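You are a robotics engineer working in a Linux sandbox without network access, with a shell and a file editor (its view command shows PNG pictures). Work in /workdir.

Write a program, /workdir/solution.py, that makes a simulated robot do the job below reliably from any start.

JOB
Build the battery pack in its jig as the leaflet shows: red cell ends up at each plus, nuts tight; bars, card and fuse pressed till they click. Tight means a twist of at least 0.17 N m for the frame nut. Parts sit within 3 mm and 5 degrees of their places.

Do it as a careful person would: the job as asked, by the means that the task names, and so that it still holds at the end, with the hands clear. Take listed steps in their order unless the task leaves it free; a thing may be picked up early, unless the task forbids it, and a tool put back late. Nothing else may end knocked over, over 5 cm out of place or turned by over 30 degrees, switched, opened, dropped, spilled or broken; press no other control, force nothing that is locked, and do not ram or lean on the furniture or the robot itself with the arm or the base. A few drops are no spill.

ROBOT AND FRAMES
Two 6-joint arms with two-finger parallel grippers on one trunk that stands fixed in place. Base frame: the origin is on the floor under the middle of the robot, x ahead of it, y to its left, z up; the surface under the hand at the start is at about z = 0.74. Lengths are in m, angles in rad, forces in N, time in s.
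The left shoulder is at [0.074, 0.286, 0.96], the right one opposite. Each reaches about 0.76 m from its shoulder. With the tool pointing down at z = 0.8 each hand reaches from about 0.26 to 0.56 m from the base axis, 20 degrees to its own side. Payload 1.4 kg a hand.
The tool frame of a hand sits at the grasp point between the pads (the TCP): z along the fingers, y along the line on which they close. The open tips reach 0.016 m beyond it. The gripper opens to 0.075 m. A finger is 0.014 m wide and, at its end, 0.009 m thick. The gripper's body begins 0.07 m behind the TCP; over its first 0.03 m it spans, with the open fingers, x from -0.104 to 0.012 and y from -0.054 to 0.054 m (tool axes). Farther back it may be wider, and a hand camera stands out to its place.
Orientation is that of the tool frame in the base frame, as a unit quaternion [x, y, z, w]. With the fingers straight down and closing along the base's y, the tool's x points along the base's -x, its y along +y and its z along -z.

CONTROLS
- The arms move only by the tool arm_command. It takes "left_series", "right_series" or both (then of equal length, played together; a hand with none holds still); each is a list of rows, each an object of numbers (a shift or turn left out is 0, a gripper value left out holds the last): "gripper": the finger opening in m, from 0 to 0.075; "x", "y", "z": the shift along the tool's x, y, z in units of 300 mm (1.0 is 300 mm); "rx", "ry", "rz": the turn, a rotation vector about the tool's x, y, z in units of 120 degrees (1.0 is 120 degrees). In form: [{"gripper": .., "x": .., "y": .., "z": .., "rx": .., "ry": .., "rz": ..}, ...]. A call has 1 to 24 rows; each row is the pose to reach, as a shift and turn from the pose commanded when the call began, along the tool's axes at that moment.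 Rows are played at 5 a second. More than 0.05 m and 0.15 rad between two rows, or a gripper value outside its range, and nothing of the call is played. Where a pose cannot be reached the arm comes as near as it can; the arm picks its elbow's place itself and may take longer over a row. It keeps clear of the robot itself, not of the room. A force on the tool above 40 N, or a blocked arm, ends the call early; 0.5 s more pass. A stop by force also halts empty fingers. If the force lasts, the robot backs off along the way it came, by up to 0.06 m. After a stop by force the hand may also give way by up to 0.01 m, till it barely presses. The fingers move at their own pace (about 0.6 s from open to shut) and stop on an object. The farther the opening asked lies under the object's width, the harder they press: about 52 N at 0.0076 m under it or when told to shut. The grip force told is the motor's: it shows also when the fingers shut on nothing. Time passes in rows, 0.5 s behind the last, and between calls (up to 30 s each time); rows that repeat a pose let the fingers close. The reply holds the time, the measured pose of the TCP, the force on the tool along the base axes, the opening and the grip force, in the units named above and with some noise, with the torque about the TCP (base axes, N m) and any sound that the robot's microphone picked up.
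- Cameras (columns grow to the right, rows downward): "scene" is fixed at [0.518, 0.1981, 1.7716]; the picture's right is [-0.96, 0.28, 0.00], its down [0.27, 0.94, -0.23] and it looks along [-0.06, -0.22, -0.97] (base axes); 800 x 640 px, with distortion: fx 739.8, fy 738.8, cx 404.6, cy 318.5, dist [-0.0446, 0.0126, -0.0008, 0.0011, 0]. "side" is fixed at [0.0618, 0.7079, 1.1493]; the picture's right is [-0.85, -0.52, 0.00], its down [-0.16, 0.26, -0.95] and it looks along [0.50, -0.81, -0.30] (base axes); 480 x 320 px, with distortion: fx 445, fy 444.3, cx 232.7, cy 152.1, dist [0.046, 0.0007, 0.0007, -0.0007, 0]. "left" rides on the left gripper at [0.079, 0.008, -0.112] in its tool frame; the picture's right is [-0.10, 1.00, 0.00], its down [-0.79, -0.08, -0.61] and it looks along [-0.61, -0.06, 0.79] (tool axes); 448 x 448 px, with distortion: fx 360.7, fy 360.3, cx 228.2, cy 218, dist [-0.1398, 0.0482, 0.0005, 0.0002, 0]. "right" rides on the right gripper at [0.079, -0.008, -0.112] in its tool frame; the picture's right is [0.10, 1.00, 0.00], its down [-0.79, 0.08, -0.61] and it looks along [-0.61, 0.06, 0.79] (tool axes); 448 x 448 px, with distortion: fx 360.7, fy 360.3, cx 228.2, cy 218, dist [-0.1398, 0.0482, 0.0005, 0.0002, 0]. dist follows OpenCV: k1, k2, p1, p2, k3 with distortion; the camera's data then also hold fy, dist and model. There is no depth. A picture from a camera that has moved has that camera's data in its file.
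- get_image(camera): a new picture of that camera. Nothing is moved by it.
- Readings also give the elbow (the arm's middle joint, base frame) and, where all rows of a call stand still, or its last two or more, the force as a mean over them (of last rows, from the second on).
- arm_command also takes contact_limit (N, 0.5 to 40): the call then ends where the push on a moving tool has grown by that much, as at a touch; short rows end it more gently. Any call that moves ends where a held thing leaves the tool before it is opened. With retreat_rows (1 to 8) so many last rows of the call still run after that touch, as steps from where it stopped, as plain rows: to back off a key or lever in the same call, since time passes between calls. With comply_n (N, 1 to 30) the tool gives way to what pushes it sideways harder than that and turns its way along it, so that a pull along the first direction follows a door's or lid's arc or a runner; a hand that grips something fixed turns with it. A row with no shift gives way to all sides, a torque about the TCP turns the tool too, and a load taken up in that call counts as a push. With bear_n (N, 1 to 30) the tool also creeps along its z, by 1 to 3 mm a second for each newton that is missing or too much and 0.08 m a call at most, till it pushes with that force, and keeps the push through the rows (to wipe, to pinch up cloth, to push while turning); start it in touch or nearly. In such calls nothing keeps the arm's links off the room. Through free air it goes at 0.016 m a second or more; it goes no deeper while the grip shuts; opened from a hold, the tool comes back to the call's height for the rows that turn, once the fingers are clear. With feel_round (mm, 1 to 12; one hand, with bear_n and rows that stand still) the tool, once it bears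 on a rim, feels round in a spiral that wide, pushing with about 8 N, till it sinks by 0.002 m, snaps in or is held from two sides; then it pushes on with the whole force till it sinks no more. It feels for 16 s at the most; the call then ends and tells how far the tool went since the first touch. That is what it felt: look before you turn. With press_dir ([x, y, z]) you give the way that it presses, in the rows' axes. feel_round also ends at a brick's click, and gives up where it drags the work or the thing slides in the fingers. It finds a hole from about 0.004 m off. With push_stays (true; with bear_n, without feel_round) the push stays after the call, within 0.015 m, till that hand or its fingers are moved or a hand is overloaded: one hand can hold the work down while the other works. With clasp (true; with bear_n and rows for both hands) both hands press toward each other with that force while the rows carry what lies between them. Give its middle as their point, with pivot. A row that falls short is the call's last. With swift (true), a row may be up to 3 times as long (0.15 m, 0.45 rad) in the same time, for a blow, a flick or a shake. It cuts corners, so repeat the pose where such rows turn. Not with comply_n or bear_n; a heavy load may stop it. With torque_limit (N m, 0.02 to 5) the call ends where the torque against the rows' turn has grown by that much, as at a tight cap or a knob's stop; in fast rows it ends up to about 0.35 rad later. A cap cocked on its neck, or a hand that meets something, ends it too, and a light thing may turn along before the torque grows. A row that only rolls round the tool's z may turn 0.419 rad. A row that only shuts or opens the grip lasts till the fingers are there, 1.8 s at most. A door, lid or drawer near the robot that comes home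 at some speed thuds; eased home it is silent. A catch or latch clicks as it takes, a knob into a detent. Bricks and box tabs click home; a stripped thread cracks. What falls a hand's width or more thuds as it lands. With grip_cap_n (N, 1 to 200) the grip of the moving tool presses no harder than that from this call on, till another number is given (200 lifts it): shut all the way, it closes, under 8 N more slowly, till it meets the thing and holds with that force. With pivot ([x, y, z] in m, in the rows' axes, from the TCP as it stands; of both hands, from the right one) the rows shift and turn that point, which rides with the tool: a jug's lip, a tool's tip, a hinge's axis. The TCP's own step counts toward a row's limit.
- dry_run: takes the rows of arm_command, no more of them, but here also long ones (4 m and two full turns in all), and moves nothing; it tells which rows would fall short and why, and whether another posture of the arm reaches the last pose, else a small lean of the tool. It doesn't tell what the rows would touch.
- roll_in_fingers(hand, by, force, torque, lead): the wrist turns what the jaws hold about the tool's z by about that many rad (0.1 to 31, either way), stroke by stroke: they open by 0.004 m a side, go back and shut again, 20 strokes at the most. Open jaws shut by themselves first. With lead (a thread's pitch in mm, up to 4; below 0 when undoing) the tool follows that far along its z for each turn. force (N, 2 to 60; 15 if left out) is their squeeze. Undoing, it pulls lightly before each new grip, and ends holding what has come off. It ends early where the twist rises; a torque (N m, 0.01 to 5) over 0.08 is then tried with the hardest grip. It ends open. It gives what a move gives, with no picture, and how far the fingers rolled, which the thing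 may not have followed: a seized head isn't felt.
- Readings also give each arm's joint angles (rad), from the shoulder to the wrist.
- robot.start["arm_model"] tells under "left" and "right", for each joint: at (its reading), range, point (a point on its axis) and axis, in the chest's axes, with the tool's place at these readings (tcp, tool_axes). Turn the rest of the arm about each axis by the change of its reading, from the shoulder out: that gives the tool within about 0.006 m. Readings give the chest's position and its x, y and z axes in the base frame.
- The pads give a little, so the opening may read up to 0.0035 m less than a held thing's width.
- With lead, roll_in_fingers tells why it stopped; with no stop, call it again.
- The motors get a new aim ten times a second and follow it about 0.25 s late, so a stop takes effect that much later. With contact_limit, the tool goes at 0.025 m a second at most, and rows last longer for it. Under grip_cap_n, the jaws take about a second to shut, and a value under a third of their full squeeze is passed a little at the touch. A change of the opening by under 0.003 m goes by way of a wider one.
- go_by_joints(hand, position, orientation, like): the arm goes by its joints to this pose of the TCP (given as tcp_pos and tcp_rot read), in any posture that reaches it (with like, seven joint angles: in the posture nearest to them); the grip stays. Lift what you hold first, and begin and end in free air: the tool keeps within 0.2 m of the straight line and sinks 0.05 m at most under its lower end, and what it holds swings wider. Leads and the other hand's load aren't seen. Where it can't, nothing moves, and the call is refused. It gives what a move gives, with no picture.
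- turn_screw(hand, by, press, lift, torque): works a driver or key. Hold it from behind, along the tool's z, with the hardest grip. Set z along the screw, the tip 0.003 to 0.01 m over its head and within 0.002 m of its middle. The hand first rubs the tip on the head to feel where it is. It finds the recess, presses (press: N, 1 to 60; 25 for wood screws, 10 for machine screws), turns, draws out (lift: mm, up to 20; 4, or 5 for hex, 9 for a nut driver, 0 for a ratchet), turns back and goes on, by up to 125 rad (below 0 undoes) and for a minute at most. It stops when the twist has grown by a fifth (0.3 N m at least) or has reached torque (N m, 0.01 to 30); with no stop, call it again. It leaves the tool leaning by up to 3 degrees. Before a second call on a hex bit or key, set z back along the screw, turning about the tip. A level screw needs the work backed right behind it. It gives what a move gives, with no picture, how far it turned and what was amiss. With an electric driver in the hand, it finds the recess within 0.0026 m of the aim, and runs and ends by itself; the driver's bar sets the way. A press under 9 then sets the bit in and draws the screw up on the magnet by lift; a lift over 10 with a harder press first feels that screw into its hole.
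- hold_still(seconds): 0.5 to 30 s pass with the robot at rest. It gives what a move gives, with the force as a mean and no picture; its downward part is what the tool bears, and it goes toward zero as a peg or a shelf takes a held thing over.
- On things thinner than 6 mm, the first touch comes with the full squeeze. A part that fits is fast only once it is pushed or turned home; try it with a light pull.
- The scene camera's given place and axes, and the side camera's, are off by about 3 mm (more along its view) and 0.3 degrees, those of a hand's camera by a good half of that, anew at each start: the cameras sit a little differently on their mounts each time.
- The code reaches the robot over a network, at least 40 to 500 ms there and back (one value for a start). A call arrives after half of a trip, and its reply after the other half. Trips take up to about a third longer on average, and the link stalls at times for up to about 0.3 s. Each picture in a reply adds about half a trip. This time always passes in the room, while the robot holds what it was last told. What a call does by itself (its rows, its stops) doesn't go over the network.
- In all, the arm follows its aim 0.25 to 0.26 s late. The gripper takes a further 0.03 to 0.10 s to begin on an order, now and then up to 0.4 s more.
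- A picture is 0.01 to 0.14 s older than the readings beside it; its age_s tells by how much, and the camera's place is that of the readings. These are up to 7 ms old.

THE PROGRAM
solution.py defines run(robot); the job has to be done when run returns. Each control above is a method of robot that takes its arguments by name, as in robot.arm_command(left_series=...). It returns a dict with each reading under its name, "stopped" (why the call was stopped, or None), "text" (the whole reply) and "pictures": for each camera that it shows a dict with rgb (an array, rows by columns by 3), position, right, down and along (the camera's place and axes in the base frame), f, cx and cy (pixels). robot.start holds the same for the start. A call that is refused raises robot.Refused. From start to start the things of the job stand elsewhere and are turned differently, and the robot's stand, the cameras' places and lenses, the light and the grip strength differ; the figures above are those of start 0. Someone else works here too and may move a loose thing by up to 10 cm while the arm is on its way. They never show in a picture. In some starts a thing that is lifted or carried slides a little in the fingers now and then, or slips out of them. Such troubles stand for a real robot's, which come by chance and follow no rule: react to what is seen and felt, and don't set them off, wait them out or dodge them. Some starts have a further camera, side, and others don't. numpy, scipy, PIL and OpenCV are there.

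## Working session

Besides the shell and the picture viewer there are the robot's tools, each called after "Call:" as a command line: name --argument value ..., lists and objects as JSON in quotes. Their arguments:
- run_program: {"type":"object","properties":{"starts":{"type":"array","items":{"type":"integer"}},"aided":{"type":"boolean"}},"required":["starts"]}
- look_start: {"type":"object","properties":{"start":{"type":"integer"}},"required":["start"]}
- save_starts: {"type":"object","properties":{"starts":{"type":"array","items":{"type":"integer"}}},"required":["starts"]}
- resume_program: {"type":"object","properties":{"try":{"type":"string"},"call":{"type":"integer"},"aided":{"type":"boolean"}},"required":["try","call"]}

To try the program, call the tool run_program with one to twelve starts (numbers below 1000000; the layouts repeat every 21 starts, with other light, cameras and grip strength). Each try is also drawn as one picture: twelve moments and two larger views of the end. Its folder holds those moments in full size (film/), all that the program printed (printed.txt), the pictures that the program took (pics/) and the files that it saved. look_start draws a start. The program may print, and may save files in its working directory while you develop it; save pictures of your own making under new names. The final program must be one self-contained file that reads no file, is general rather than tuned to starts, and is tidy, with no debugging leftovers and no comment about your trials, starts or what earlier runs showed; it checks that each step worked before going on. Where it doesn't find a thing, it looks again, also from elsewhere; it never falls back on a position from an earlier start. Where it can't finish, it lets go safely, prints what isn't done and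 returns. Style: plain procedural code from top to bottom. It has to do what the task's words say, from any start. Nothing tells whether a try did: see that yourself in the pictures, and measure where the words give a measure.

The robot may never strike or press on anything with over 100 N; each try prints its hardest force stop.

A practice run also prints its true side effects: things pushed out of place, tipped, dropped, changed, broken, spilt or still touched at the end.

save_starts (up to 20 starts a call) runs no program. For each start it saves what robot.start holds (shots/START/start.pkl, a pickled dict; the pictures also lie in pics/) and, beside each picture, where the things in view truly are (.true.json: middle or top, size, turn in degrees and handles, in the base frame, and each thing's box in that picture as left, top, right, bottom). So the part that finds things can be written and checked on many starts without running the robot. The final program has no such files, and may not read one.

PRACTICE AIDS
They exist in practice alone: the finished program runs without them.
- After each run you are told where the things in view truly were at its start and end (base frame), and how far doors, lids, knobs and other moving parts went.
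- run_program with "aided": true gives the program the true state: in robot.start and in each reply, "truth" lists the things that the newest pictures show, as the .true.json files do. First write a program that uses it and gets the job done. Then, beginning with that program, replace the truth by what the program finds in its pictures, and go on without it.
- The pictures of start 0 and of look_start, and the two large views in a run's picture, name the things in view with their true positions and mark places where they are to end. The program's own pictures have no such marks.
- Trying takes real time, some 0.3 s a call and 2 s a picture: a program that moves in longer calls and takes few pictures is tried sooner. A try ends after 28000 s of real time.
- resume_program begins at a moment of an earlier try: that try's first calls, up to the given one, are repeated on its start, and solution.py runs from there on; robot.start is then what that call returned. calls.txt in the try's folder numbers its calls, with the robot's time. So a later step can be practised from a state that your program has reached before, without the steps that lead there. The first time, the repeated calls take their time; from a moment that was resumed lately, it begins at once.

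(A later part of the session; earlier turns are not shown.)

```bash
cd /workdir; cat src/c_filter.py src/d_vision.py
```

```text
# ---------------------------------------------------------------- the arms

# A finger as it looks: cross-sections in the tool frame, with the far edge x, the thickness and z, and its outline.
FINGER = [(-4.6, 2.5, 15.3), (-17.8, 5.2, 0.7), (-29, 7.4, -12.3), (-55, 18.7, -39.5), (-94, 25, -55), (-94, 28, -63)]
FINGER_OUTLINE = np.array([(-41.1, 1.7, -25.2), (-17.8, 0.1, 0.7), (-4.6, 0.1, 15.2), (5.3, 0.2, 15.4),
                           (6.5, 2.4, 14.8), (6.1, 3.7, 9.5), (6.3, 7.4, -12.3), (6.5, 18.7, -39.5)])
# A finger as it touches things: a stack of blocks, with the far edge x, the thickness, and from which z to which.
TIP = 16
FINGER_BLOCKS = [(-7, 9, 5, TIP), (-30.5, 9, -12.5, 5), (-49, 16.5, -32.5, -12.5), (-78, 22, -46.5, -32.5),
                 (-104, 28, -70, -46.5)]
# The hand's body, motor, boom and camera, each as eight corners.
BODY = [lattice((-102, 10), (-54, 54), (-100, -68)), lattice((-76, -10), (-33, 33), (-205, -100)),
        lattice((-10, 79), (-14, 14), (-129, -115)), apply(pose((79, 0, -112), (0, -0.66, 0)), lattice((-12, 12), (-21, 21), (-23, 0)))]


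def hand_blocks(gap):
    """The pieces of a hand as it looks, each as eight corners in the tool frame."""
    blocks = []
    for side in BOTH:
        cuts = [lattice((x, 6.4), side * (gap / 2 + np.array([0, thick])), [z]) for x, thick, z in FINGER]
        blocks += [np.vstack(pair) for pair in zip(cuts, cuts[1:])]
    return blocks + [lattice((-98, 8), (-54, 54), (-100, -63))] + BODY[1:]


def chain(arm, joints):
    """The tool's pose at these joint angles, and the motion that each joint gives it."""
    link, motions = np.eye(4), []
    for axis, point, angle in zip(arm.axes, arm.points, joints - arm.at):
        along = link[:3, :3] @ axis
        motions.append(np.r_[np.cross(apply(link, point), along), along])
        link = link @ pose(point, axis * angle) @ pose(-point)
    return link @ arm.tool, np.transpose(motions)


def bends(arm, tools):
    """The angles between the links that bring the tool to each of these poses."""
    shoulder, upper, fore, neck = arm.links
    x, y, height = np.moveaxis(tools[..., :3, :3] @ arm.wrist + tools[..., :3, 3] - arm.foot, -1, 0)
    swing = np.arctan2(y, x)
    cos, sin = np.cos(swing)[..., None], np.sin(swing)[..., None]
    outward = cos * tools[..., 0, :3] + sin * tools[..., 1, :3]
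    sideways = cos * tools[..., 1, :3] - sin * tools[..., 0, :3]
    lean = np.arctan2(outward[..., 2], -tools[..., 2, 2])
    hinge = np.cos(lean)[..., None] * outward + np.sin(lean)[..., None] * tools[..., 2, :3]
    out, up = np.hypot(x, y) - shoulder - neck * np.sin(lean), height + neck * np.cos(lean)
    elbow = np.arccos(np.clip((out ** 2 + up ** 2 - upper ** 2 - fore ** 2) / (2 * upper * fore), -1, 1))
    lift = np.arctan2(out, up) - np.arctan2(fore * np.sin(elbow), upper + fore * np.cos(elbow))
    return np.stack([swing, lift, elbow, np.pi - lean - lift - elbow, np.arcsin(np.clip(sideways[..., 2], -1, 1)),
                     np.arctan2(hinge[..., 1], -hinge[..., 0])], -1)


def joints_for(arm, tools):
    return arm.at + arm.signs * (bends(arm, tools) - arm.bends)


def read_pose(reply, name):
    return pose(1000 * np.array(reply[name + "_tcp_pos"]), Rotation.from_quat(reply[name + "_tcp_rot"]).as_rotvec())


def camera_pose(picture):
    return pose_of_axes([picture["right"], picture["down"], picture["along"]], 1000 * np.array(picture["position"]))


def add_arm(name, side, start):
    model = start["arm_model"][name]
    used = [i for i, axis in enumerate(model["axis"]) if any(axis)]
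    chest = pose_of_axes(start["chest axes"], 1000 * np.array(start["chest position"]))
    axes = np.array(model["axis"])[used] @ chest[:3, :3].T
    points = apply(chest, 1000 * np.array(model["point"])[used])
    tool = chest @ pose_of_axes(model["tool_axes"], 1000 * np.array(model["tcp"]))
    wrist = points[5] + axes[5] * ((points[4] - points[5]) @ axes[5])
    arm = Record(name=name, kind="arm", side=side, axes=axes / length(axes)[:, None], points=points, tool=tool,
                 at=np.array(model["at"])[used], limits=np.array(model["range"])[used].T,
                 foot=np.r_[points[0, :2], points[1, 2]], wrist=apply(np.linalg.inv(tool), wrist),
                 links=(length((points[1] - points[0])[:2]), *length(np.diff([*points[1:4], wrist], axis=0))),
                 read=read_pose(start, name), gap=1000 * start[name + "_finger_gap"], slot=new_slot(18), held=None)
    arm.bends = bends(arm, tool)
    arm.signs = np.sign([(bends(arm, chain(arm, arm.at + 0.01 * e)[0]) - arm.bends) @ e for e in np.eye(6)])
    usual = pointing_down((400, side * 100, 820))
    arm.usual = joints_for(arm, usual)
    world.spread[arm.slot, arm.slot] = np.diag(np.repeat([0.045, 0.012, PLAY], 6) ** 2)
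    arm.base = add_node(None, pose(arm.foot), [25] * 3 + [0.02] * 3)
    arm.mount = np.linalg.inv(arm.read) @ camera_pose(start["pictures"][name])
    arm.camera = add_node(arm, arm.mount, [2] * 3 + [0.004] * 3, balance=None)
    slope = (np.linalg.inv(adjoint(usual)) @ locate_hand(arm, usual)[1])[:3]
    correct(slope, np.zeros(3), 8.0 ** 2 * np.eye(3), 1e3 * np.eye(3))
    return arm


# ---------------------------------------------------------------- the filter
# A node is a pose on a parent: the table, a hand or another part. An arm has an offset, a gain
# and some play at each joint, which tell where its hand truly is when it is read somewhere.

STATES = 192
PLAY = 0.003


def new_slot(size):
    world.used += size
    return slice(world.used - size, world.used)


def add_node(parent, local, doubt, kind="node", **fields):
    node = Record(slot=new_slot(6), kind=kind, **fields)
    world.nodes.append(node)
    settle(node, parent, local, doubt)
    return node


def settle(node, parent, local, doubt, about=None):
    """Puts a node on a parent anew, forgetting what was known of it."""
    node.parent, node.local = parent, local
    world.spread[node.slot] = world.spread[:, node.slot] = 0
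    loosen(node, doubt, about)


def loosen(node, doubt, about=None):
    """Adds doubt along and round the parent's axes, about a point that is given in them."""
    if about is None:
        about = apply(node.local, node.shape.middle if hasattr(node, "shape") else np.zeros(3))
    root = adjoint(np.linalg.inv(node.local) @ pose(about)) * doubt
    root[5] *= not is_round(node.kind)
    world.spread[node.slot, node.slot] += root @ root.T


def locate_hand(arm, read):
    joints = joints_for(arm, read)
    zero, gain, play = world.state[arm.slot].reshape(3, 6)
    tool, motions = chain(arm, joints + zero + gain * (joints - arm.usual) + play)
    base, slope = locate(arm.base)
    base = base @ pose(-arm.foot)
    slope[:, arm.slot] = adjoint(base) @ np.hstack([motions, motions * (joints - arm.usual), motions])
    return base @ tool, slope


def locate(node):
    """A node's pose in the base frame, and how it moves with the filter's states."""
    if node is None:
        return np.eye(4), np.zeros((6, STATES))
    if node.kind == "arm":
        return locate_hand(node, node.read)
    place, slope = locate(node.parent)
    place = place @ node.local
    slope[:, node.slot] += adjoint(place)
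    return place, slope


def where(node):
    return locate(node)[0]


def joints_to_reach(arm, targets):
    """The joint angles that the arm reads when its hand is truly at each of these poses."""
    zero, gain, play = world.state[arm.slot].reshape(3, 6)
    joints = joints_for(arm, pose(arm.foot) @ np.linalg.inv(arm.base.local) @ targets)
    return (joints - zero - play + gain * arm.usual) / (1 + gain)


def reading_for(arm, target):
    return chain(arm, joints_to_reach(arm, target))[0]


def unsettle(arm, keep=0.3, size=1.7 * PLAY):
    """Forgets how the play in the joints lies, all but a share; a change of the load calls for this."""
    play = slice(arm.slot.stop - 6, arm.slot.stop)
    world.state[play] *= keep
    world.spread[play] *= keep
    world.spread[:, play] *= keep
    world.spread[play, play] += (1 - keep ** 2) * size ** 2 * np.eye(6)


def note_pose(arm, read):
    """Takes a new reading. The play in the joints is the less known the farther they have moved."""
    keep = np.exp(-np.abs(joints_for(arm, read) - joints_for(arm, arm.read)).max() / 0.25)
    unsettle(arm, keep, PLAY)
    arm.read = read


def correct(slope, found, floor, weight):
    """Takes in a best fit that was found with the prior slope . spread . slope' + floor and this information."""
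    link = world.spread @ slope.T
    prior = slope @ link + floor
    world.state += link @ np.linalg.solve(prior, found)
    world.spread -= link @ np.linalg.solve(np.eye(len(found)) + weight @ prior, weight) @ link.T
    world.spread = (world.spread + world.spread.T) / 2
    for node in world.nodes:
        node.local = moved(node.local, world.state[node.slot])
        world.state[node.slot] = 0


# ---------------------------------------------------------------- pictures

def project(shot, points):
    """Pixels of points that are given in the camera's axes."""
    depth = np.maximum(points[..., 2], 5)
    x, y = points[..., 0] / depth, points[..., 1] / depth
    k1, k2, p1, p2, k3 = shot.dist
    r2 = np.minimum(x * x + y * y, 1.5)
    scale = 1 + r2 * (k1 + r2 * (k2 + r2 * k3))
    bent = [x * scale + 2 * p1 * x * y + p2 * (r2 + 2 * x * x), y * scale + p1 * (r2 + 2 * y * y) + 2 * p2 * x * y]
    return np.stack(bent, -1) * shot.focus + shot.centre


def pixels_of(shot, points):
    return project(shot, apply(np.linalg.inv(where(shot.camera)), points))


def sample(image, pixels, outside=0):
    """The image at a grid of pixels (rows by columns by 2)."""
    return cv2.remap(image, np.float32(pixels), None, cv2.INTER_LINEAR, borderValue=(outside,) * 4)


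def blur(image, width):
    return cv2.GaussianBlur(image, (0, 0), width)


def fill(mask, pixels, value=1):
    cv2.fillConvexPoly(mask, cv2.convexHull(np.int32(np.round(np.clip(pixels, -9999, 9999)))), value)


def tint_of(rgb):
    """Red against green, and yellow against blue, whatever the brightness."""
    red, green, blue = np.moveaxis(rgb, -1, 0)
    return np.stack([red - green, (red + green) / 2 - blue], -1) / (rgb.mean(-1, keepdims=True) + 12)


def gradients(rgb):
    smooth = blur(rgb, 0.6)
    return [cv2.Sobel(smooth, cv2.CV_32F, dx, 1 - dx, ksize=1) / 2 for dx in (1, 0)]


def edge_field(rgb):
    """Each pixel's edge as a vector at twice its angle, near 1 long where it is clear."""
    gx, gy = gradients(rgb)
    xx, yy, xy = (gx * gx).sum(2), (gy * gy).sum(2), (gx * gy).sum(2)
    faint = (0.05 * blur(rgb.mean(2), 2) + 3) ** 2
    return np.dstack([xx - yy, 2 * xy]) / (xx + yy + faint)[..., None]


def robot_mask(shot):
    """Where the robot hides the view."""
    mask = np.zeros(shot.rgb.shape[:2], np.uint8)
    for arm in world.arms:
        if shot.camera is arm.camera:
            for block in hand_blocks(arm.gap)[:-3]:
                fill(mask, project(shot, apply(np.linalg.inv(arm.camera.local), block)))
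        elif shot.camera is world.scene:
            hand, joints = where(arm), bends(arm, arm.read)
            for block in hand_blocks(arm.gap):
                fill(mask, pixels_of(shot, apply(hand, block + 8 * np.sign(block - block.mean(0)))))
            leans = np.cumsum(np.r_[0, joints[1:4]]) + (np.pi / 2, 0, 0, 0)
            links = np.c_[np.outer(np.sin(leans), (np.cos(joints[0]), np.sin(joints[0]))), np.cos(leans)]
            knots = arm.foot + np.cumsum(links * np.array(arm.links)[:, None], 0)
            for ends in zip(knots, knots[1:]):
                fill(mask, pixels_of(shot, np.vstack([end + 50 * lattice(BOTH, BOTH, BOTH) for end in ends])))
    return cv2.dilate(mask, np.ones((7, 7), np.uint8))


def white_balance(shot):
    """The gains that give the table, which is the greenest of the wide surfaces, its usual colour."""
    pixels = pixels_of(shot, lattice(np.arange(330, 630, 5), np.arange(-300, 300, 5), [table_level()]))[None]
    colours = sample(blur(shot.rgb, 1), pixels)[sample(shot.mask, pixels, 1) == 0]
    redness = tint_of(colours)[:, 0]
    gains = TABLE_RGB / np.median(colours[redness <= np.percentile(redness, 30)], 0)
    return np.float32(gains / gains.mean())


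def develop(picture, camera):
    """Works out from a picture all that the fits need."""
    rgb = np.float32(picture["rgb"])
    shot = Record(camera=camera, rgb=rgb, dist=picture.get("dist", np.zeros(5)), gradients=gradients(rgb),
                  focus=np.array([picture["f"], picture.get("fy", picture["f"])]),
                  centre=np.array([picture["cx"], picture["cy"]]), field=edge_field(rgb), likeness={})
    shot.mask = robot_mask(shot)
    if camera.balance is None:
        camera.balance = white_balance(shot)
    shot.tint = tint_of(blur(rgb, 0.7) * camera.balance)
    shot.glare = blur(np.float32(np.sort(rgb, 2)[..., 1] > 235), 0.7)
    return shot


def colour_map(shot, index):
    """From 0 to 1: how like a colour each pixel is."""
    if index not in shot.likeness:
        line, width, washed = list(COLOURS.values())[index]
        likeness = washed * shot.glare
        for start, end in np.float32([line[:-1], line[1:]]).transpose(1, 0, 2):
            share = np.clip((shot.tint - start) @ (end - start) / length(end - start) ** 2, 0, 1)[..., None]
            likeness = np.maximum(likeness, np.exp(-0.5 * (length(shot.tint - start - share * (end - start)) / width) ** 2))
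        shot.likeness[index] = likeness
    return shot.likeness[index]


# ---------------------------------------------------------------- fitting parts to a picture

def is_hidden(eye, points, blockers):
    """Which points lie behind a solid of one of these (shape, pose) pairs."""
    hidden = np.zeros(len(points), bool)
    rays = (points - eye) / length(points - eye)[:, None]
    for shape, place in blockers:
        middle = apply(place, shape.middle) - eye
        near = np.flatnonzero(middle @ middle - (rays @ middle) ** 2 < shape.radius ** 2)
        if not len(near):
            continue
        start = apply(np.linalg.inv(place), eye)
        ray = (points[near] - eye) @ place[:3, :3] + 1e-9
        for solid in shape.solids:
            a, b = (solid.low + 0.3 - start) / ray, (solid.high - 0.3 - start) / ray
            enter, leave = np.minimum(a, b).max(1), np.maximum(a, b).min(1)
            if solid.round:
                away, radius = start[:2] - (solid.low + solid.high)[:2] / 2, (solid.high - solid.low)[0] / 2 - 0.3
                square, dot = (ray[:, :2] ** 2).sum(1), ray[:, :2] @ away
                half = np.sqrt(np.maximum(dot ** 2 - square * (away @ away - radius ** 2), 0))
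                enter, leave = np.maximum(enter, (-dot - half) / square), np.minimum(leave, (half - dot) / square)
            hidden[near] |= np.maximum(enter, 0) < np.minimum(leave, 1)
    return hidden


def facing_edges(shape, place, eye):
    """The edge samples of a shape that face the eye, as rows of point and direction."""
    toward = apply(np.linalg.inv(place), eye) - shape.edges[:, :3]
    a, b = ((toward * shape.edges[:, k:k + 3]).sum(1) > 0 for k in (6, 9))
    rows = shape.edges[np.where(shape.edges[:, 12] > 0, a != b, a | b)]
    return np.c_[apply(place, rows[:, :3]), rows[:, 3:6] @ place[:3, :3].T]


def in_sight(shot, camera, subjects, blockers):
    """The edge samples and colour probes of these (shape, pose) pairs that a camera at this pose sees."""
    edges, probes, colours, eye = [], [], [], camera[:3, 3]
    for shape, place in subjects:
        edges.append(facing_edges(shape, place, eye))
        toward = apply(np.linalg.inv(place), eye) - shape.probes[:, :3]
        facing = np.flatnonzero((toward * shape.probes[:, 3:]).sum(1) > 0.4 * length(toward))
        facing = facing[np.random.default_rng(0).permutation(len(facing))[:150]]
        probes.append(apply(place, shape.probes[facing, :3]))
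        colours.append(shape.colours[facing])
    edges, probes, colours = np.vstack(edges), np.vstack(probes), np.concatenate(colours)
    points = np.vstack([edges[:, :3], probes])
    local = apply(np.linalg.inv(camera), points)
    pixels = project(shot, local)
    seen = (length(local[:, :2]) < 1.1 * local[:, 2]) & (sample(shot.mask, pixels[None], 1)[0] == 0)
    seen &= ((pixels > 4) & (pixels < np.array(shot.mask.shape[::-1]) - 5)).all(1)
    seen[seen] = ~is_hidden(eye, points[seen], blockers)
    on_edge, on_face = seen[:len(edges)], seen[len(edges):]
    return Record(edges=edges[on_edge], probes=probes[on_face], colours=colours[on_face], share=on_edge.mean())


def flow(shot, view, points):
    """The pixels of points, and how they move with a small motion of the frame they are given in."""
    pixels = project(shot, apply(view, points))
    shifts = np.stack([project(shot, apply(view, points + 0.01 * e)) - pixels for e in np.eye(3)], -1) / 0.01
    return pixels, np.concatenate([shifts, np.cross(points[:, None], shifts)], -1)


def edge_flow(shot, view, edges):
    """As flow, with each sample's normal and length in the picture."""
    pixels, slopes = flow(shot, view, edges[:, :3])
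    along = np.einsum("nij,nj->ni", slopes[..., :3], edges[:, 3:])
    size = length(along) + 1e-9
    return pixels, slopes, along[:, ::-1] * (1, -1) / size[:, None], size


def rough_search(shot, view, sight, prior):
    """The motion within the prior that best lays the model over the picture's edges and colours."""
    pixels, slopes, normals, size = edge_flow(shot, view, sight.edges[::len(sight.edges) // 250 + 1])
    doubled = np.float32(np.c_[normals[:, 0] ** 2 - normals[:, 1] ** 2, 2 * normals.prod(1)] * size[:, None] / size.sum())
    every = len(sight.probes) // 80 + 1
    spots, spot_slopes = flow(shot, view, sight.probes[::every])
    colours = sight.colours[::every]
    root = np.linalg.cholesky(prior)
    _, widths, modes = np.linalg.svd((slopes @ root).reshape(-1, 6) / np.sqrt(len(pixels)), full_matrices=False)
    modes, best, reach = root @ modes.T / widths, np.zeros(6), 3 * widths
    while reach[0] > 1.6:
        step = 1.5
        while np.prod(2 * (reach // step) + 1) > 5000:
            step *= 1.15
        tries = best + lattice(*[np.arange(-n, n + 1) * step for n in reach // step])
        motions = np.float32(tries @ modes.T)
        moved_pixels = (motions @ np.float32(slopes).reshape(-1, 6).T).reshape(len(tries), -1, 2) + np.float32(pixels)
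        score = sample(blur(shot.field, 0.5 * step), moved_pixels).reshape(len(tries), -1) @ doubled.ravel()
        score *= max(1, step / 2.5)
        for colour in set(colours):
            moved_spots = spots[colours == colour] + np.einsum("nij,tj->tni", spot_slopes[colours == colour], motions)
            score += 0.5 * sample(colour_map(shot, colour), moved_spots).sum(1) / len(spots)
        best = tries[np.argmax(score - 0.006 * ((tries / widths) ** 2).sum(1))]
        reach = np.minimum(reach, step if step > 1.5 else 0)
    return modes @ best


def nearest_edges(shot, pixels, normals, reach):
    """How far along its normal each sample finds an edge in the picture, and how clear that is (0 to 1)."""
    steps = np.arange(-reach - 0.5, reach + 0.6, 0.5)
    line = pixels[:, None] + normals[:, None] * steps[:, None]
    aside = (normals[:, ::-1] * (1, -1))[:, None]
    gx, gy = (sum(sample(image, line + k * aside) for k in (-1, 0, 1)) / 3 for image in shot.gradients)
    nx, ny = normals.T[:, :, None, None]
    across, along = length(gx * nx + gy * ny), length(gx * ny - gy * nx)
    faint = 0.02 * sample(shot.rgb, line).mean((1, 2))[:, None] + 2
    inner = across[:, 1:-1]
    peak = (inner >= across[:, :-2]) & (inner > across[:, 2:]) & (inner > faint) & (inner > 1.5 * along[:, 1:-1])
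    merit = peak * np.sqrt(np.minimum(inner, 30)) * np.exp(-(steps[1:-1] / reach) ** 2)
    best = merit.argmax(1) + 1
    a, b, c = (across[np.arange(len(pixels)), best + k] for k in (-1, 0, 1))
    clarity = (merit.max(1) > 0) * np.minimum(0.4 * b / faint[:, 0], 1)
    return steps[best] + 0.25 * (a - c) / np.minimum(a - 2 * b + c, -1e-6), clarity


def fine_search(shot, view, edges, prior, motion):
    """Draws the model's edges onto the picture's: the motion, its information and the share that fits."""
    stiffness = np.linalg.inv(prior)
    for reach in (3, 2.5, 2):
        pixels, slopes, normals, size = edge_flow(shot, moved(view, motion), edges)
        misses, found = nearest_edges(shot, pixels, normals, reach)
        rows, worth, step = np.einsum("ni,nij->nj", normals, slopes), np.minimum(size, 6) / 3, np.zeros(6)
        for _ in range(4):
            weights = worth * found / (1 + ((misses - rows @ step) * 2.5 / reach) ** 2) ** 2
            weight = rows.T @ (rows * weights[:, None])
            step = np.linalg.solve(weight + stiffness, rows.T @ (weights * misses) - stiffness @ motion)
        motion = motion + step
    return motion, weight, np.average(found * (np.abs(misses - rows @ step) < 1), weights=worth)


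def colour_match(shot, view, sight):
    """From 0 to 1: how well the colours agree, away from the blurred edges. The worst colour counts most."""
    spots, outline = project(shot, apply(view, sight.probes)), project(shot, apply(view, sight.edges[:, :3]))
    clear = np.minimum(length(spots[:, None] - outline).min(1) / 2.5, 1) ** 2 + 1e-6
    matches, weights = [0.5], [0.5]
    for colour in set(sight.colours):
        own = sight.colours == colour
        likeness = sample(colour_map(shot, colour), spots[None, own])[0]
        matches.append(np.average(np.r_[likeness, 0.5], weights=np.r_[clear[own], 0.5]))
        weights.append(min(clear[own].sum(), 12))
    return 1 / np.average(1 / (np.array(matches) + 0.2), weights=weights) - 0.2


def fit(shot, subjects, blockers, prior):
    """Fits (shape, pose) pairs to a picture as one body. The motion is given in the first one's frame."""
    into = np.linalg.inv(subjects[0][1])
    subjects, blockers = ([(shape, into @ place) for shape, place in pairs] for pairs in (subjects, blockers))
    camera = into @ where(shot.camera)
    view = np.linalg.inv(camera)
    sight = in_sight(shot, camera, subjects, subjects + blockers)
    if len(sight.edges) < 15:
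        return None
    motion = rough_search(shot, view, sight, prior)
    sight = in_sight(shot, np.linalg.inv(moved(view, motion)), subjects, subjects + blockers)
    if len(sight.edges) < 15:
        return None
    motion, weight, support = fine_search(shot, view, sight.edges, prior, motion)
    colour = colour_match(shot, moved(view, motion), sight)
    return Record(motion=motion, weight=weight, support=support, colour=colour, share=sight.share,
                  quality=support + 0.6 * colour)


def relative_slope(node, camera):
    """How a node moves against the camera, in its own axes, with the filter's states."""
    place, slope = locate(node)
    return np.linalg.inv(adjoint(place)) @ (slope - locate(camera)[1])


def known(*left_out):
    return [thing for thing in world.things if thing.found and not any(thing is other for other in left_out)]


def placed(things):
    return [(thing.shape, where(thing)) for thing in things]
```

```bash
cd /workdir; cat src/e_find.py src/h_seats.py
```

```text
# ---------------------------------------------------------------- following the parts

def verdict(result):
    """True if a fit shows its part, False if the part is clearly not there, None if it cannot tell."""
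    if result is None or result.share < 0.15:
        return None
    if result.support > 0.4 and result.colour > 0.25 and result.quality > 0.8:
        return True
    return False if result.share > 0.4 and (result.quality < 0.6 or result.support < 0.35) else None


def picture_floor(shot, thing):
    """What one picture cannot tell about a part, however many edges agree: its distance most of all,
    and its tilt where it is flat and seen face on."""
    ray = apply(np.linalg.inv(where(thing)), where(shot.camera)[:3, 3]) - thing.shape.middle
    pixel, along = length(ray) / shot.focus[0], ray / length(ray)
    root = np.zeros((6, 10))
    root[:, :6] = np.diag(pixel * np.repeat([0.2, 0.3 / thing.shape.radius], 3))
    root[:3, 6] = ray * 0.3 * pixel / thing.shape.radius
    root[3:, 7:] = (np.eye(3) - np.outer(along, along)) * 1.5 * pixel / np.ptp(np.vstack(thing.shape.corners) @ along)
    root = adjoint(pose(thing.shape.middle)) @ root
    return root @ root.T


def fit_part(shot, thing):
    slope, floor = relative_slope(thing, shot.camera), picture_floor(shot, thing)
    result = fit(shot, placed([thing]), placed(known(thing)), slope @ world.spread @ slope.T + floor)
    if result is not None:
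        result.slope, result.floor = slope, floor
    return result


def track(shot, thing):
    """Fits one part and, if it is seen, takes the fit in."""
    result = thing.result = fit_part(shot, thing)
    if verdict(result):
        correct(result.slope, result.motion, result.floor, result.weight)
    return verdict(result)


def calibrate_camera(shot, arm):
    """Finds where a hand's camera sits from the outline of the fingers."""
    edges = np.array([np.r_[start + part * (end - start), (end - start) * 1.5 / length(end - start)]
                      for side in BOTH for line in [(FINGER_OUTLINE + (0, arm.gap / 2, 0)) * (1, side, 1)]
                      for start, end in zip(line, line[1:]) for part in evenly(0, 1, 1.5 / length(end - start))])
    slope, floor = relative_slope(arm, arm.camera), np.diag([0.2, 0.2, 0.4, 0.002, 0.002, 0.002]) ** 2
    view, prior = np.linalg.inv(arm.camera.local), slope @ world.spread @ slope.T + floor
    motion = rough_search(shot, view, Record(edges=edges, probes=np.zeros((0, 3)), colours=np.zeros(0)), prior)
    motion, weight, support = fine_search(shot, view, edges, prior, motion)
    if support > 0.5:
        correct(slope, motion, floor, weight)
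        shot.mask = robot_mask(shot)


def align(shot):
    """Finds roughly where the camera is from all that stands on the table."""
    things = [thing for thing in known() if thing.parent.kind != "arm"]
    slope, floor = relative_slope(things[0], shot.camera), np.diag(np.repeat([1.5, 0.006], 3) ** 2)
    result = fit(shot, placed(things), [], slope @ world.spread @ slope.T + floor)
    world.last = result
    if result is not None and result.support > 0.35:
        correct(slope, result.motion, floor, result.weight)


# ---------------------------------------------------------------- the table from above

CELL = 2
MAP_X, MAP_Y = np.arange(100, 950, CELL), np.arange(-650, 650, CELL)


def map_index(points):
    """The row and column of the table's maps at these points."""
    return (points[..., :2] - np.float32((MAP_X[0], MAP_Y[0]))) / CELL


def table_level():
    return world.table.local[2, 3]


def plan_view(shot, height):
    """For each cell of the maps, the pixel that shows it if it lies so high above the table."""
    points = lattice(MAP_X, MAP_Y, [table_level() + height]).reshape(len(MAP_X), len(MAP_Y), 3)
    local = apply(np.linalg.inv(where(shot.camera)), points)
    return np.where((length(local[..., :2]) < 1.1 * local[..., 2])[..., None], project(shot, local), -9)


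def silhouettes(shot, things, margin):
    mask = np.zeros_like(shot.mask)
    view = np.linalg.inv(where(shot.camera))
    for shape, place in placed(things):
        for corners in shape.corners:
            local = apply(view @ place, corners)
            if (length(local[:, :2]) < 1.2 * local[:, 2]).any():
                fill(mask, project(shot, local))
    return cv2.dilate(mask, np.ones((2 * margin + 1,) * 2, np.uint8))


def survey_table(shot):
    """Maps the table top, and the heights of what stands on it and is not a part of the job."""
    pixels = plan_view(shot, 0)
    in_view = sample(shot.mask, pixels, 1) == 0
    bare = in_view & (length(blur(sample(shot.tint, pixels), 1) - tint_of(TABLE_RGB)) < 0.075)
    square = np.ones((3, 3), np.uint8)
    bare = cv2.morphologyEx(np.uint8(bare), cv2.MORPH_OPEN, square)
    if world.top is None:
        _, labels, sizes, _ = cv2.connectedComponentsWithStats(bare)
        world.top = np.zeros_like(bare)
        for label in np.flatnonzero(sizes[1:, 4] > 0.1 * sizes[1:, 4].max()) + 1:
            world.top[labels == label] = 1
        fill(world.top, np.argwhere(world.top)[:, ::-1])
    behind = np.cumsum(cv2.erode(world.top, square, iterations=10), 0) > 0
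    strange = behind & in_view & (bare == 0) & (sample(silhouettes(shot, known(), 3), pixels) == 0)
    _, labels, sizes, _ = cv2.connectedComponentsWithStats(cv2.morphologyEx(np.uint8(strange), cv2.MORPH_OPEN, square))
    large = (labels > 0) & (sizes[labels, 4] * CELL ** 2 > 15000)
    ramp = LEAFLET_SLOPE * CELL * np.cumsum(np.maximum.accumulate(large, 0), 0)
    heights = np.maximum(ramp, np.where((labels > 0) & ~large, STRANGER_HEIGHT, 0))
    world.strangers = np.float32(np.where(in_view, heights, np.maximum(ramp, world.strangers)))
    world.leaflets = cv2.morphologyEx(np.uint8(large), cv2.MORPH_OPEN, square, iterations=15) | (ramp > 80)


LEAFLET_SLOPE = 1.9
STRANGER_HEIGHT = 70


def height_map(things):
    """How high these parts reach above the table, cell by cell."""
    heights = np.zeros((len(MAP_X), len(MAP_Y)), np.float32)
    blocks = [apply(place, corners) for shape, place in placed(things) for corners in shape.corners]
    for block in sorted(blocks, key=lambda corners: corners[:, 2].max()):
        fill(heights, map_index(block)[:, ::-1], float(block[:, 2].max() - table_level()))
    return heights


def map_cells(points):
    cells = np.int32(map_index(points) + 0.5)
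    return np.clip(cells[..., 0], 0, len(MAP_X) - 1), np.clip(cells[..., 1], 0, len(MAP_Y) - 1)


# ---------------------------------------------------------------- finding a part anew

ON_END, ON_BACK, ON_FACE, ON_HEAD = (0, 0, 0), (0, 90, 0), (0, -90, 0), (180, 0, 0)
FIXED = ("jig", "cell rack", "card rack")
# The ways in which each kind may lie, the usual one first.
RESTS = {kind: [ON_END] for kind in SOLIDS} | {"fuse": [ON_BACK], "card": [ON_BACK, ON_FACE], "frame": [ON_END, ON_BACK, ON_FACE]}
RESTS |= {kind: [ON_END, ON_BACK] for kind in SOLIDS if kind.endswith(("cell", "nut", "bar"))}


def resting(shape, turn):
    """The pose of a part that is turned so (in degrees), with its middle over the origin and lying on z = 0."""
    place = pose(turn=np.array(turn) * DEG)
    low = min(apply(place, corners)[:, 2].min() for corners in shape.corners)
    return pose((*-apply(place, shape.middle)[:2], -low)) @ place


def stencil(shape, rest):
    """A part from straight above: its level, its edges and colours at about that level, and a ring round it."""
    eye = np.array([0.0, 0.0, 1e5])
    edges = facing_edges(shape, rest, eye)
    edges = edges[~is_hidden(eye, edges[:, :3], [(shape, rest)]) & (length(edges[:, 3:5]) > 0.1)]
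    level = np.median(edges[:, 2])
    probes = apply(rest, shape.probes[:, :3])
    upward = (shape.probes[:, 3:] @ rest[2, :3] > 0.4) & (np.abs(probes[:, 2] - level) < 9)
    upward &= ~is_hidden(eye, probes, [(shape, rest)])
    hull = cv2.convexHull(np.float32(apply(rest, np.vstack(shape.corners))[:, :2]))
    around = lattice(*[np.arange(low - 7, high + 7, 2.0) for low, high in zip(hull.min(0)[0], hull.max(0)[0])])
    ring = around[[2.5 < -cv2.pointPolygonTest(hull, tuple(point), True) < 7 for point in around]]
    return level, edges[np.abs(edges[:, 2] - level) < 4], probes[upward, :2], shape.colours[upward], ring


def stencil_score(image, points, weights):
    """The weighted sum of the image at these points round each cell."""
    cells = np.int32(np.round(points / CELL))
    half = np.abs(cells).max(0)
    kernel = np.zeros(2 * half + 1, np.float32)
    np.add.at(kernel, tuple((cells + half).T), weights)
    return cv2.filter2D(image, -1, kernel, borderType=cv2.BORDER_CONSTANT)


def likely_places(shot, thing, rest, count):
    """The poses in which a part that rests so is most like what the picture shows."""
    level, edges, probes, colours, ring = stencil(thing.shape, rest)
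    pixels = plan_view(shot, level)
    taken = silhouettes(shot, [other for other in known(thing) if other.kind not in FIXED or thing.kind in FIXED], 0)
    free = sample(shot.mask | taken, pixels, 1) == 0
    allowed = free & (cv2.dilate(world.top, np.ones((9, 9), np.uint8)) > 0) & (world.leaflets == 0)
    if not allowed.any():
        return []
    window = tuple(slice(max(0, k.min() - 20), k.max() + 20) for k in np.nonzero(allowed))
    pixels, free, allowed = pixels[window], free[window], allowed[window]
    field = [blur(layer * free, 0.8) for layer in cv2.split(edge_field(sample(shot.rgb, pixels)))]
    maps = {colour: sample(colour_map(shot, colour), pixels) * free for colour in set(colours)}
    main = np.bincount(colours).argmax()
    span = np.pi / 2 if thing.kind in FIXED else np.pi
    yaws = [0] if is_round(thing.kind) and abs(rest[2, 2]) > 0.9 else evenly(-span, span, max(6 / thing.shape.radius, 6 * DEG))
    best, best_yaw = np.full(free.shape, -1, np.float32), np.zeros(free.shape)
    for yaw in yaws:
        turn = pose(turn=(0, 0, yaw))[:2, :2].T
        size, angle = length(edges[:, 3:5]), 2 * (np.arctan2(edges[:, 4], edges[:, 3]) + yaw)
        score = sum(stencil_score(layer, edges[:, :2] @ turn, wave * size / size.sum())
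                    for layer, wave in zip(field, (np.cos(angle), -np.sin(angle))))
        for colour, image in maps.items():
            points = probes[colours == colour]
            weights = np.full(len(points), (0.25 + 0.25 * (colour == main) * len(maps)) / len(points) / len(maps))
            if colour == main:
                points, weights = np.vstack([points, ring]), np.r_[weights, np.full(len(ring), -0.3 / len(ring))]
            score += stencil_score(image, points @ turn, weights)
        best_yaw[score > best] = yaw
        best = np.maximum(best, score)
    best[~allowed] = -1
    places = []
    for _ in range(count):
        row, column = np.unravel_index(best.argmax(), best.shape)
        at = (MAP_X[window[0]][row], MAP_Y[window[1]][column], table_level())
        places.append((pose(at, (0, 0, best_yaw[row, column])) @ rest, level))
        cv2.circle(best, (int(column), int(row)), 6, -1, -1)
    return places


def homes_of(thing):
    """The places in the racks where such a part may stand."""
    if thing.kind.endswith("cell"):
        return [("cell rack", pose((x, y, 4))) for x, y in RACK_HOLES]
    return {"card": [("card rack", pose((-25, 0, 4.3), (0, 0.05, 0)))],
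            "fuse": [("card rack", pose((29.3, 0, 5.9)))]}.get(thing.kind, [])


def first(kind):
    return next(thing for thing in world.things if thing.kind == kind)


def guesses(shot, thing, turns):
    """Where a part may be, as (parent, pose on it, doubt, head start)."""
    for kind, local in homes_of(thing):
        rack = first(kind)
        if rack.found and all(length(offset(where(rack) @ local, where(other))[:3]) > 8 for other in known(thing, rack)):
            yield rack, local, [0.8, 0.8, 0.3, 0.02, 0.03, 0.02], 0.1
    ground, eye = height_map([other for other in known(thing) if other.kind in FIXED]), where(shot.camera)[:3, 3]
    for turn in turns:
        for place, level in likely_places(shot, thing, resting(thing.shape, turn), 6):
            height = float(ground[map_cells(apply(place, thing.shape.middle))])
            ray = eye - place[:3, 3] - (0, 0, level)
            yield (world.table, np.linalg.inv(where(world.table)) @ pose(ray * height / ray[2]) @ place,
                   [2, 2, 0.05, 0.001, 0.001, 0.1], -0.1 * (height > 0))


def is_possible(shot, thing, place):
    """A part cannot reach into another one. From afar, it is not taken to be where a near look missed it."""
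    points = apply(place, (thing.shape.probes[:, :3] + thing.shape.middle) / 2)
    if shot.camera is world.scene and any(length(points.mean(0) - spot) < 12 for spot in thing.not_at):
        return False
    return all(is_inside(solid, apply(np.linalg.inv(where(other)), points), 0).mean() < 0.15
               for other in known(thing, thing.parent) for solid in other.shape.solids)


def search(shot, thing, turns, least):
    """Looks for a part all over a picture, in each of these ways of resting. If in vain, it stays as it was."""
    before, spread, results = (thing.parent, thing.local), world.spread.copy(), []
    for parent, local, doubt, head_start in guesses(shot, thing, turns):
        settle(thing, parent, local, doubt)
        result = fit_part(shot, thing)
        if verdict(result) and result.share > 0.25 and is_possible(shot, thing, moved(where(thing), result.motion)):
            results.append((result.quality + head_start, parent, local, doubt, result))
    world.last = sorted(results, key=lambda entry: -entry[0])
    quality, *best = max(results, key=lambda entry: entry[0], default=[0])
    if quality > least:
        settle(thing, *best[:3])
        thing.found = thing.seen = bool(track(shot, thing))
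    else:
        (thing.parent, thing.local), world.spread = before, spread

# ---------------------------------------------------------------- the leaflet

def seat(kind, base, at, depth, rest, clicks=False):
    """Where a part goes on another one, how far it sinks into it on the way, and by how much at the
    most it stands out when it has found its way in."""
    return Record(kind=kind, base=base, local=pose(at), depth=depth, rest=rest, clicks=clicks, thing=None)


def leaflet_steps():
    cells = [seat(kind, "holder", (ROW, POCKETS[i], 4.5), 13.2, 4)
             for kind, pockets in (("plus cell", (0, 1, 4, 5)), ("minus cell", (2, 3, 6, 7))) for i in pockets]
    return [seat("holder", "jig", (0, 0, 11.2), 6.8, 3), *cells,
            seat("frame", "holder", (ROW, 0, 62.4), 25.6, 3),
            *[seat("nut", "holder", (ROW, y, 74.6), 13.4, 10) for y in POSTS],
            *[seat(kind, "holder", (ROW, y, 70.7), 3.9, 3, True)
              for kind, y in (("blue bar", -67.2), ("yellow bar", 0), ("red bar", 67.2))],
            seat("card", "holder", (-18.7, -35, 5), 12.7, 9, True),
            seat("fuse", "holder", (-18.7, 50.1, 6.7), 11, 9, True)]


def spot_on(base, local, depth=0, rest=0):
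    return Record(base=base, local=local, depth=depth, rest=rest)


def pose_of(spot):
    return where(spot.base) @ spot.local
```

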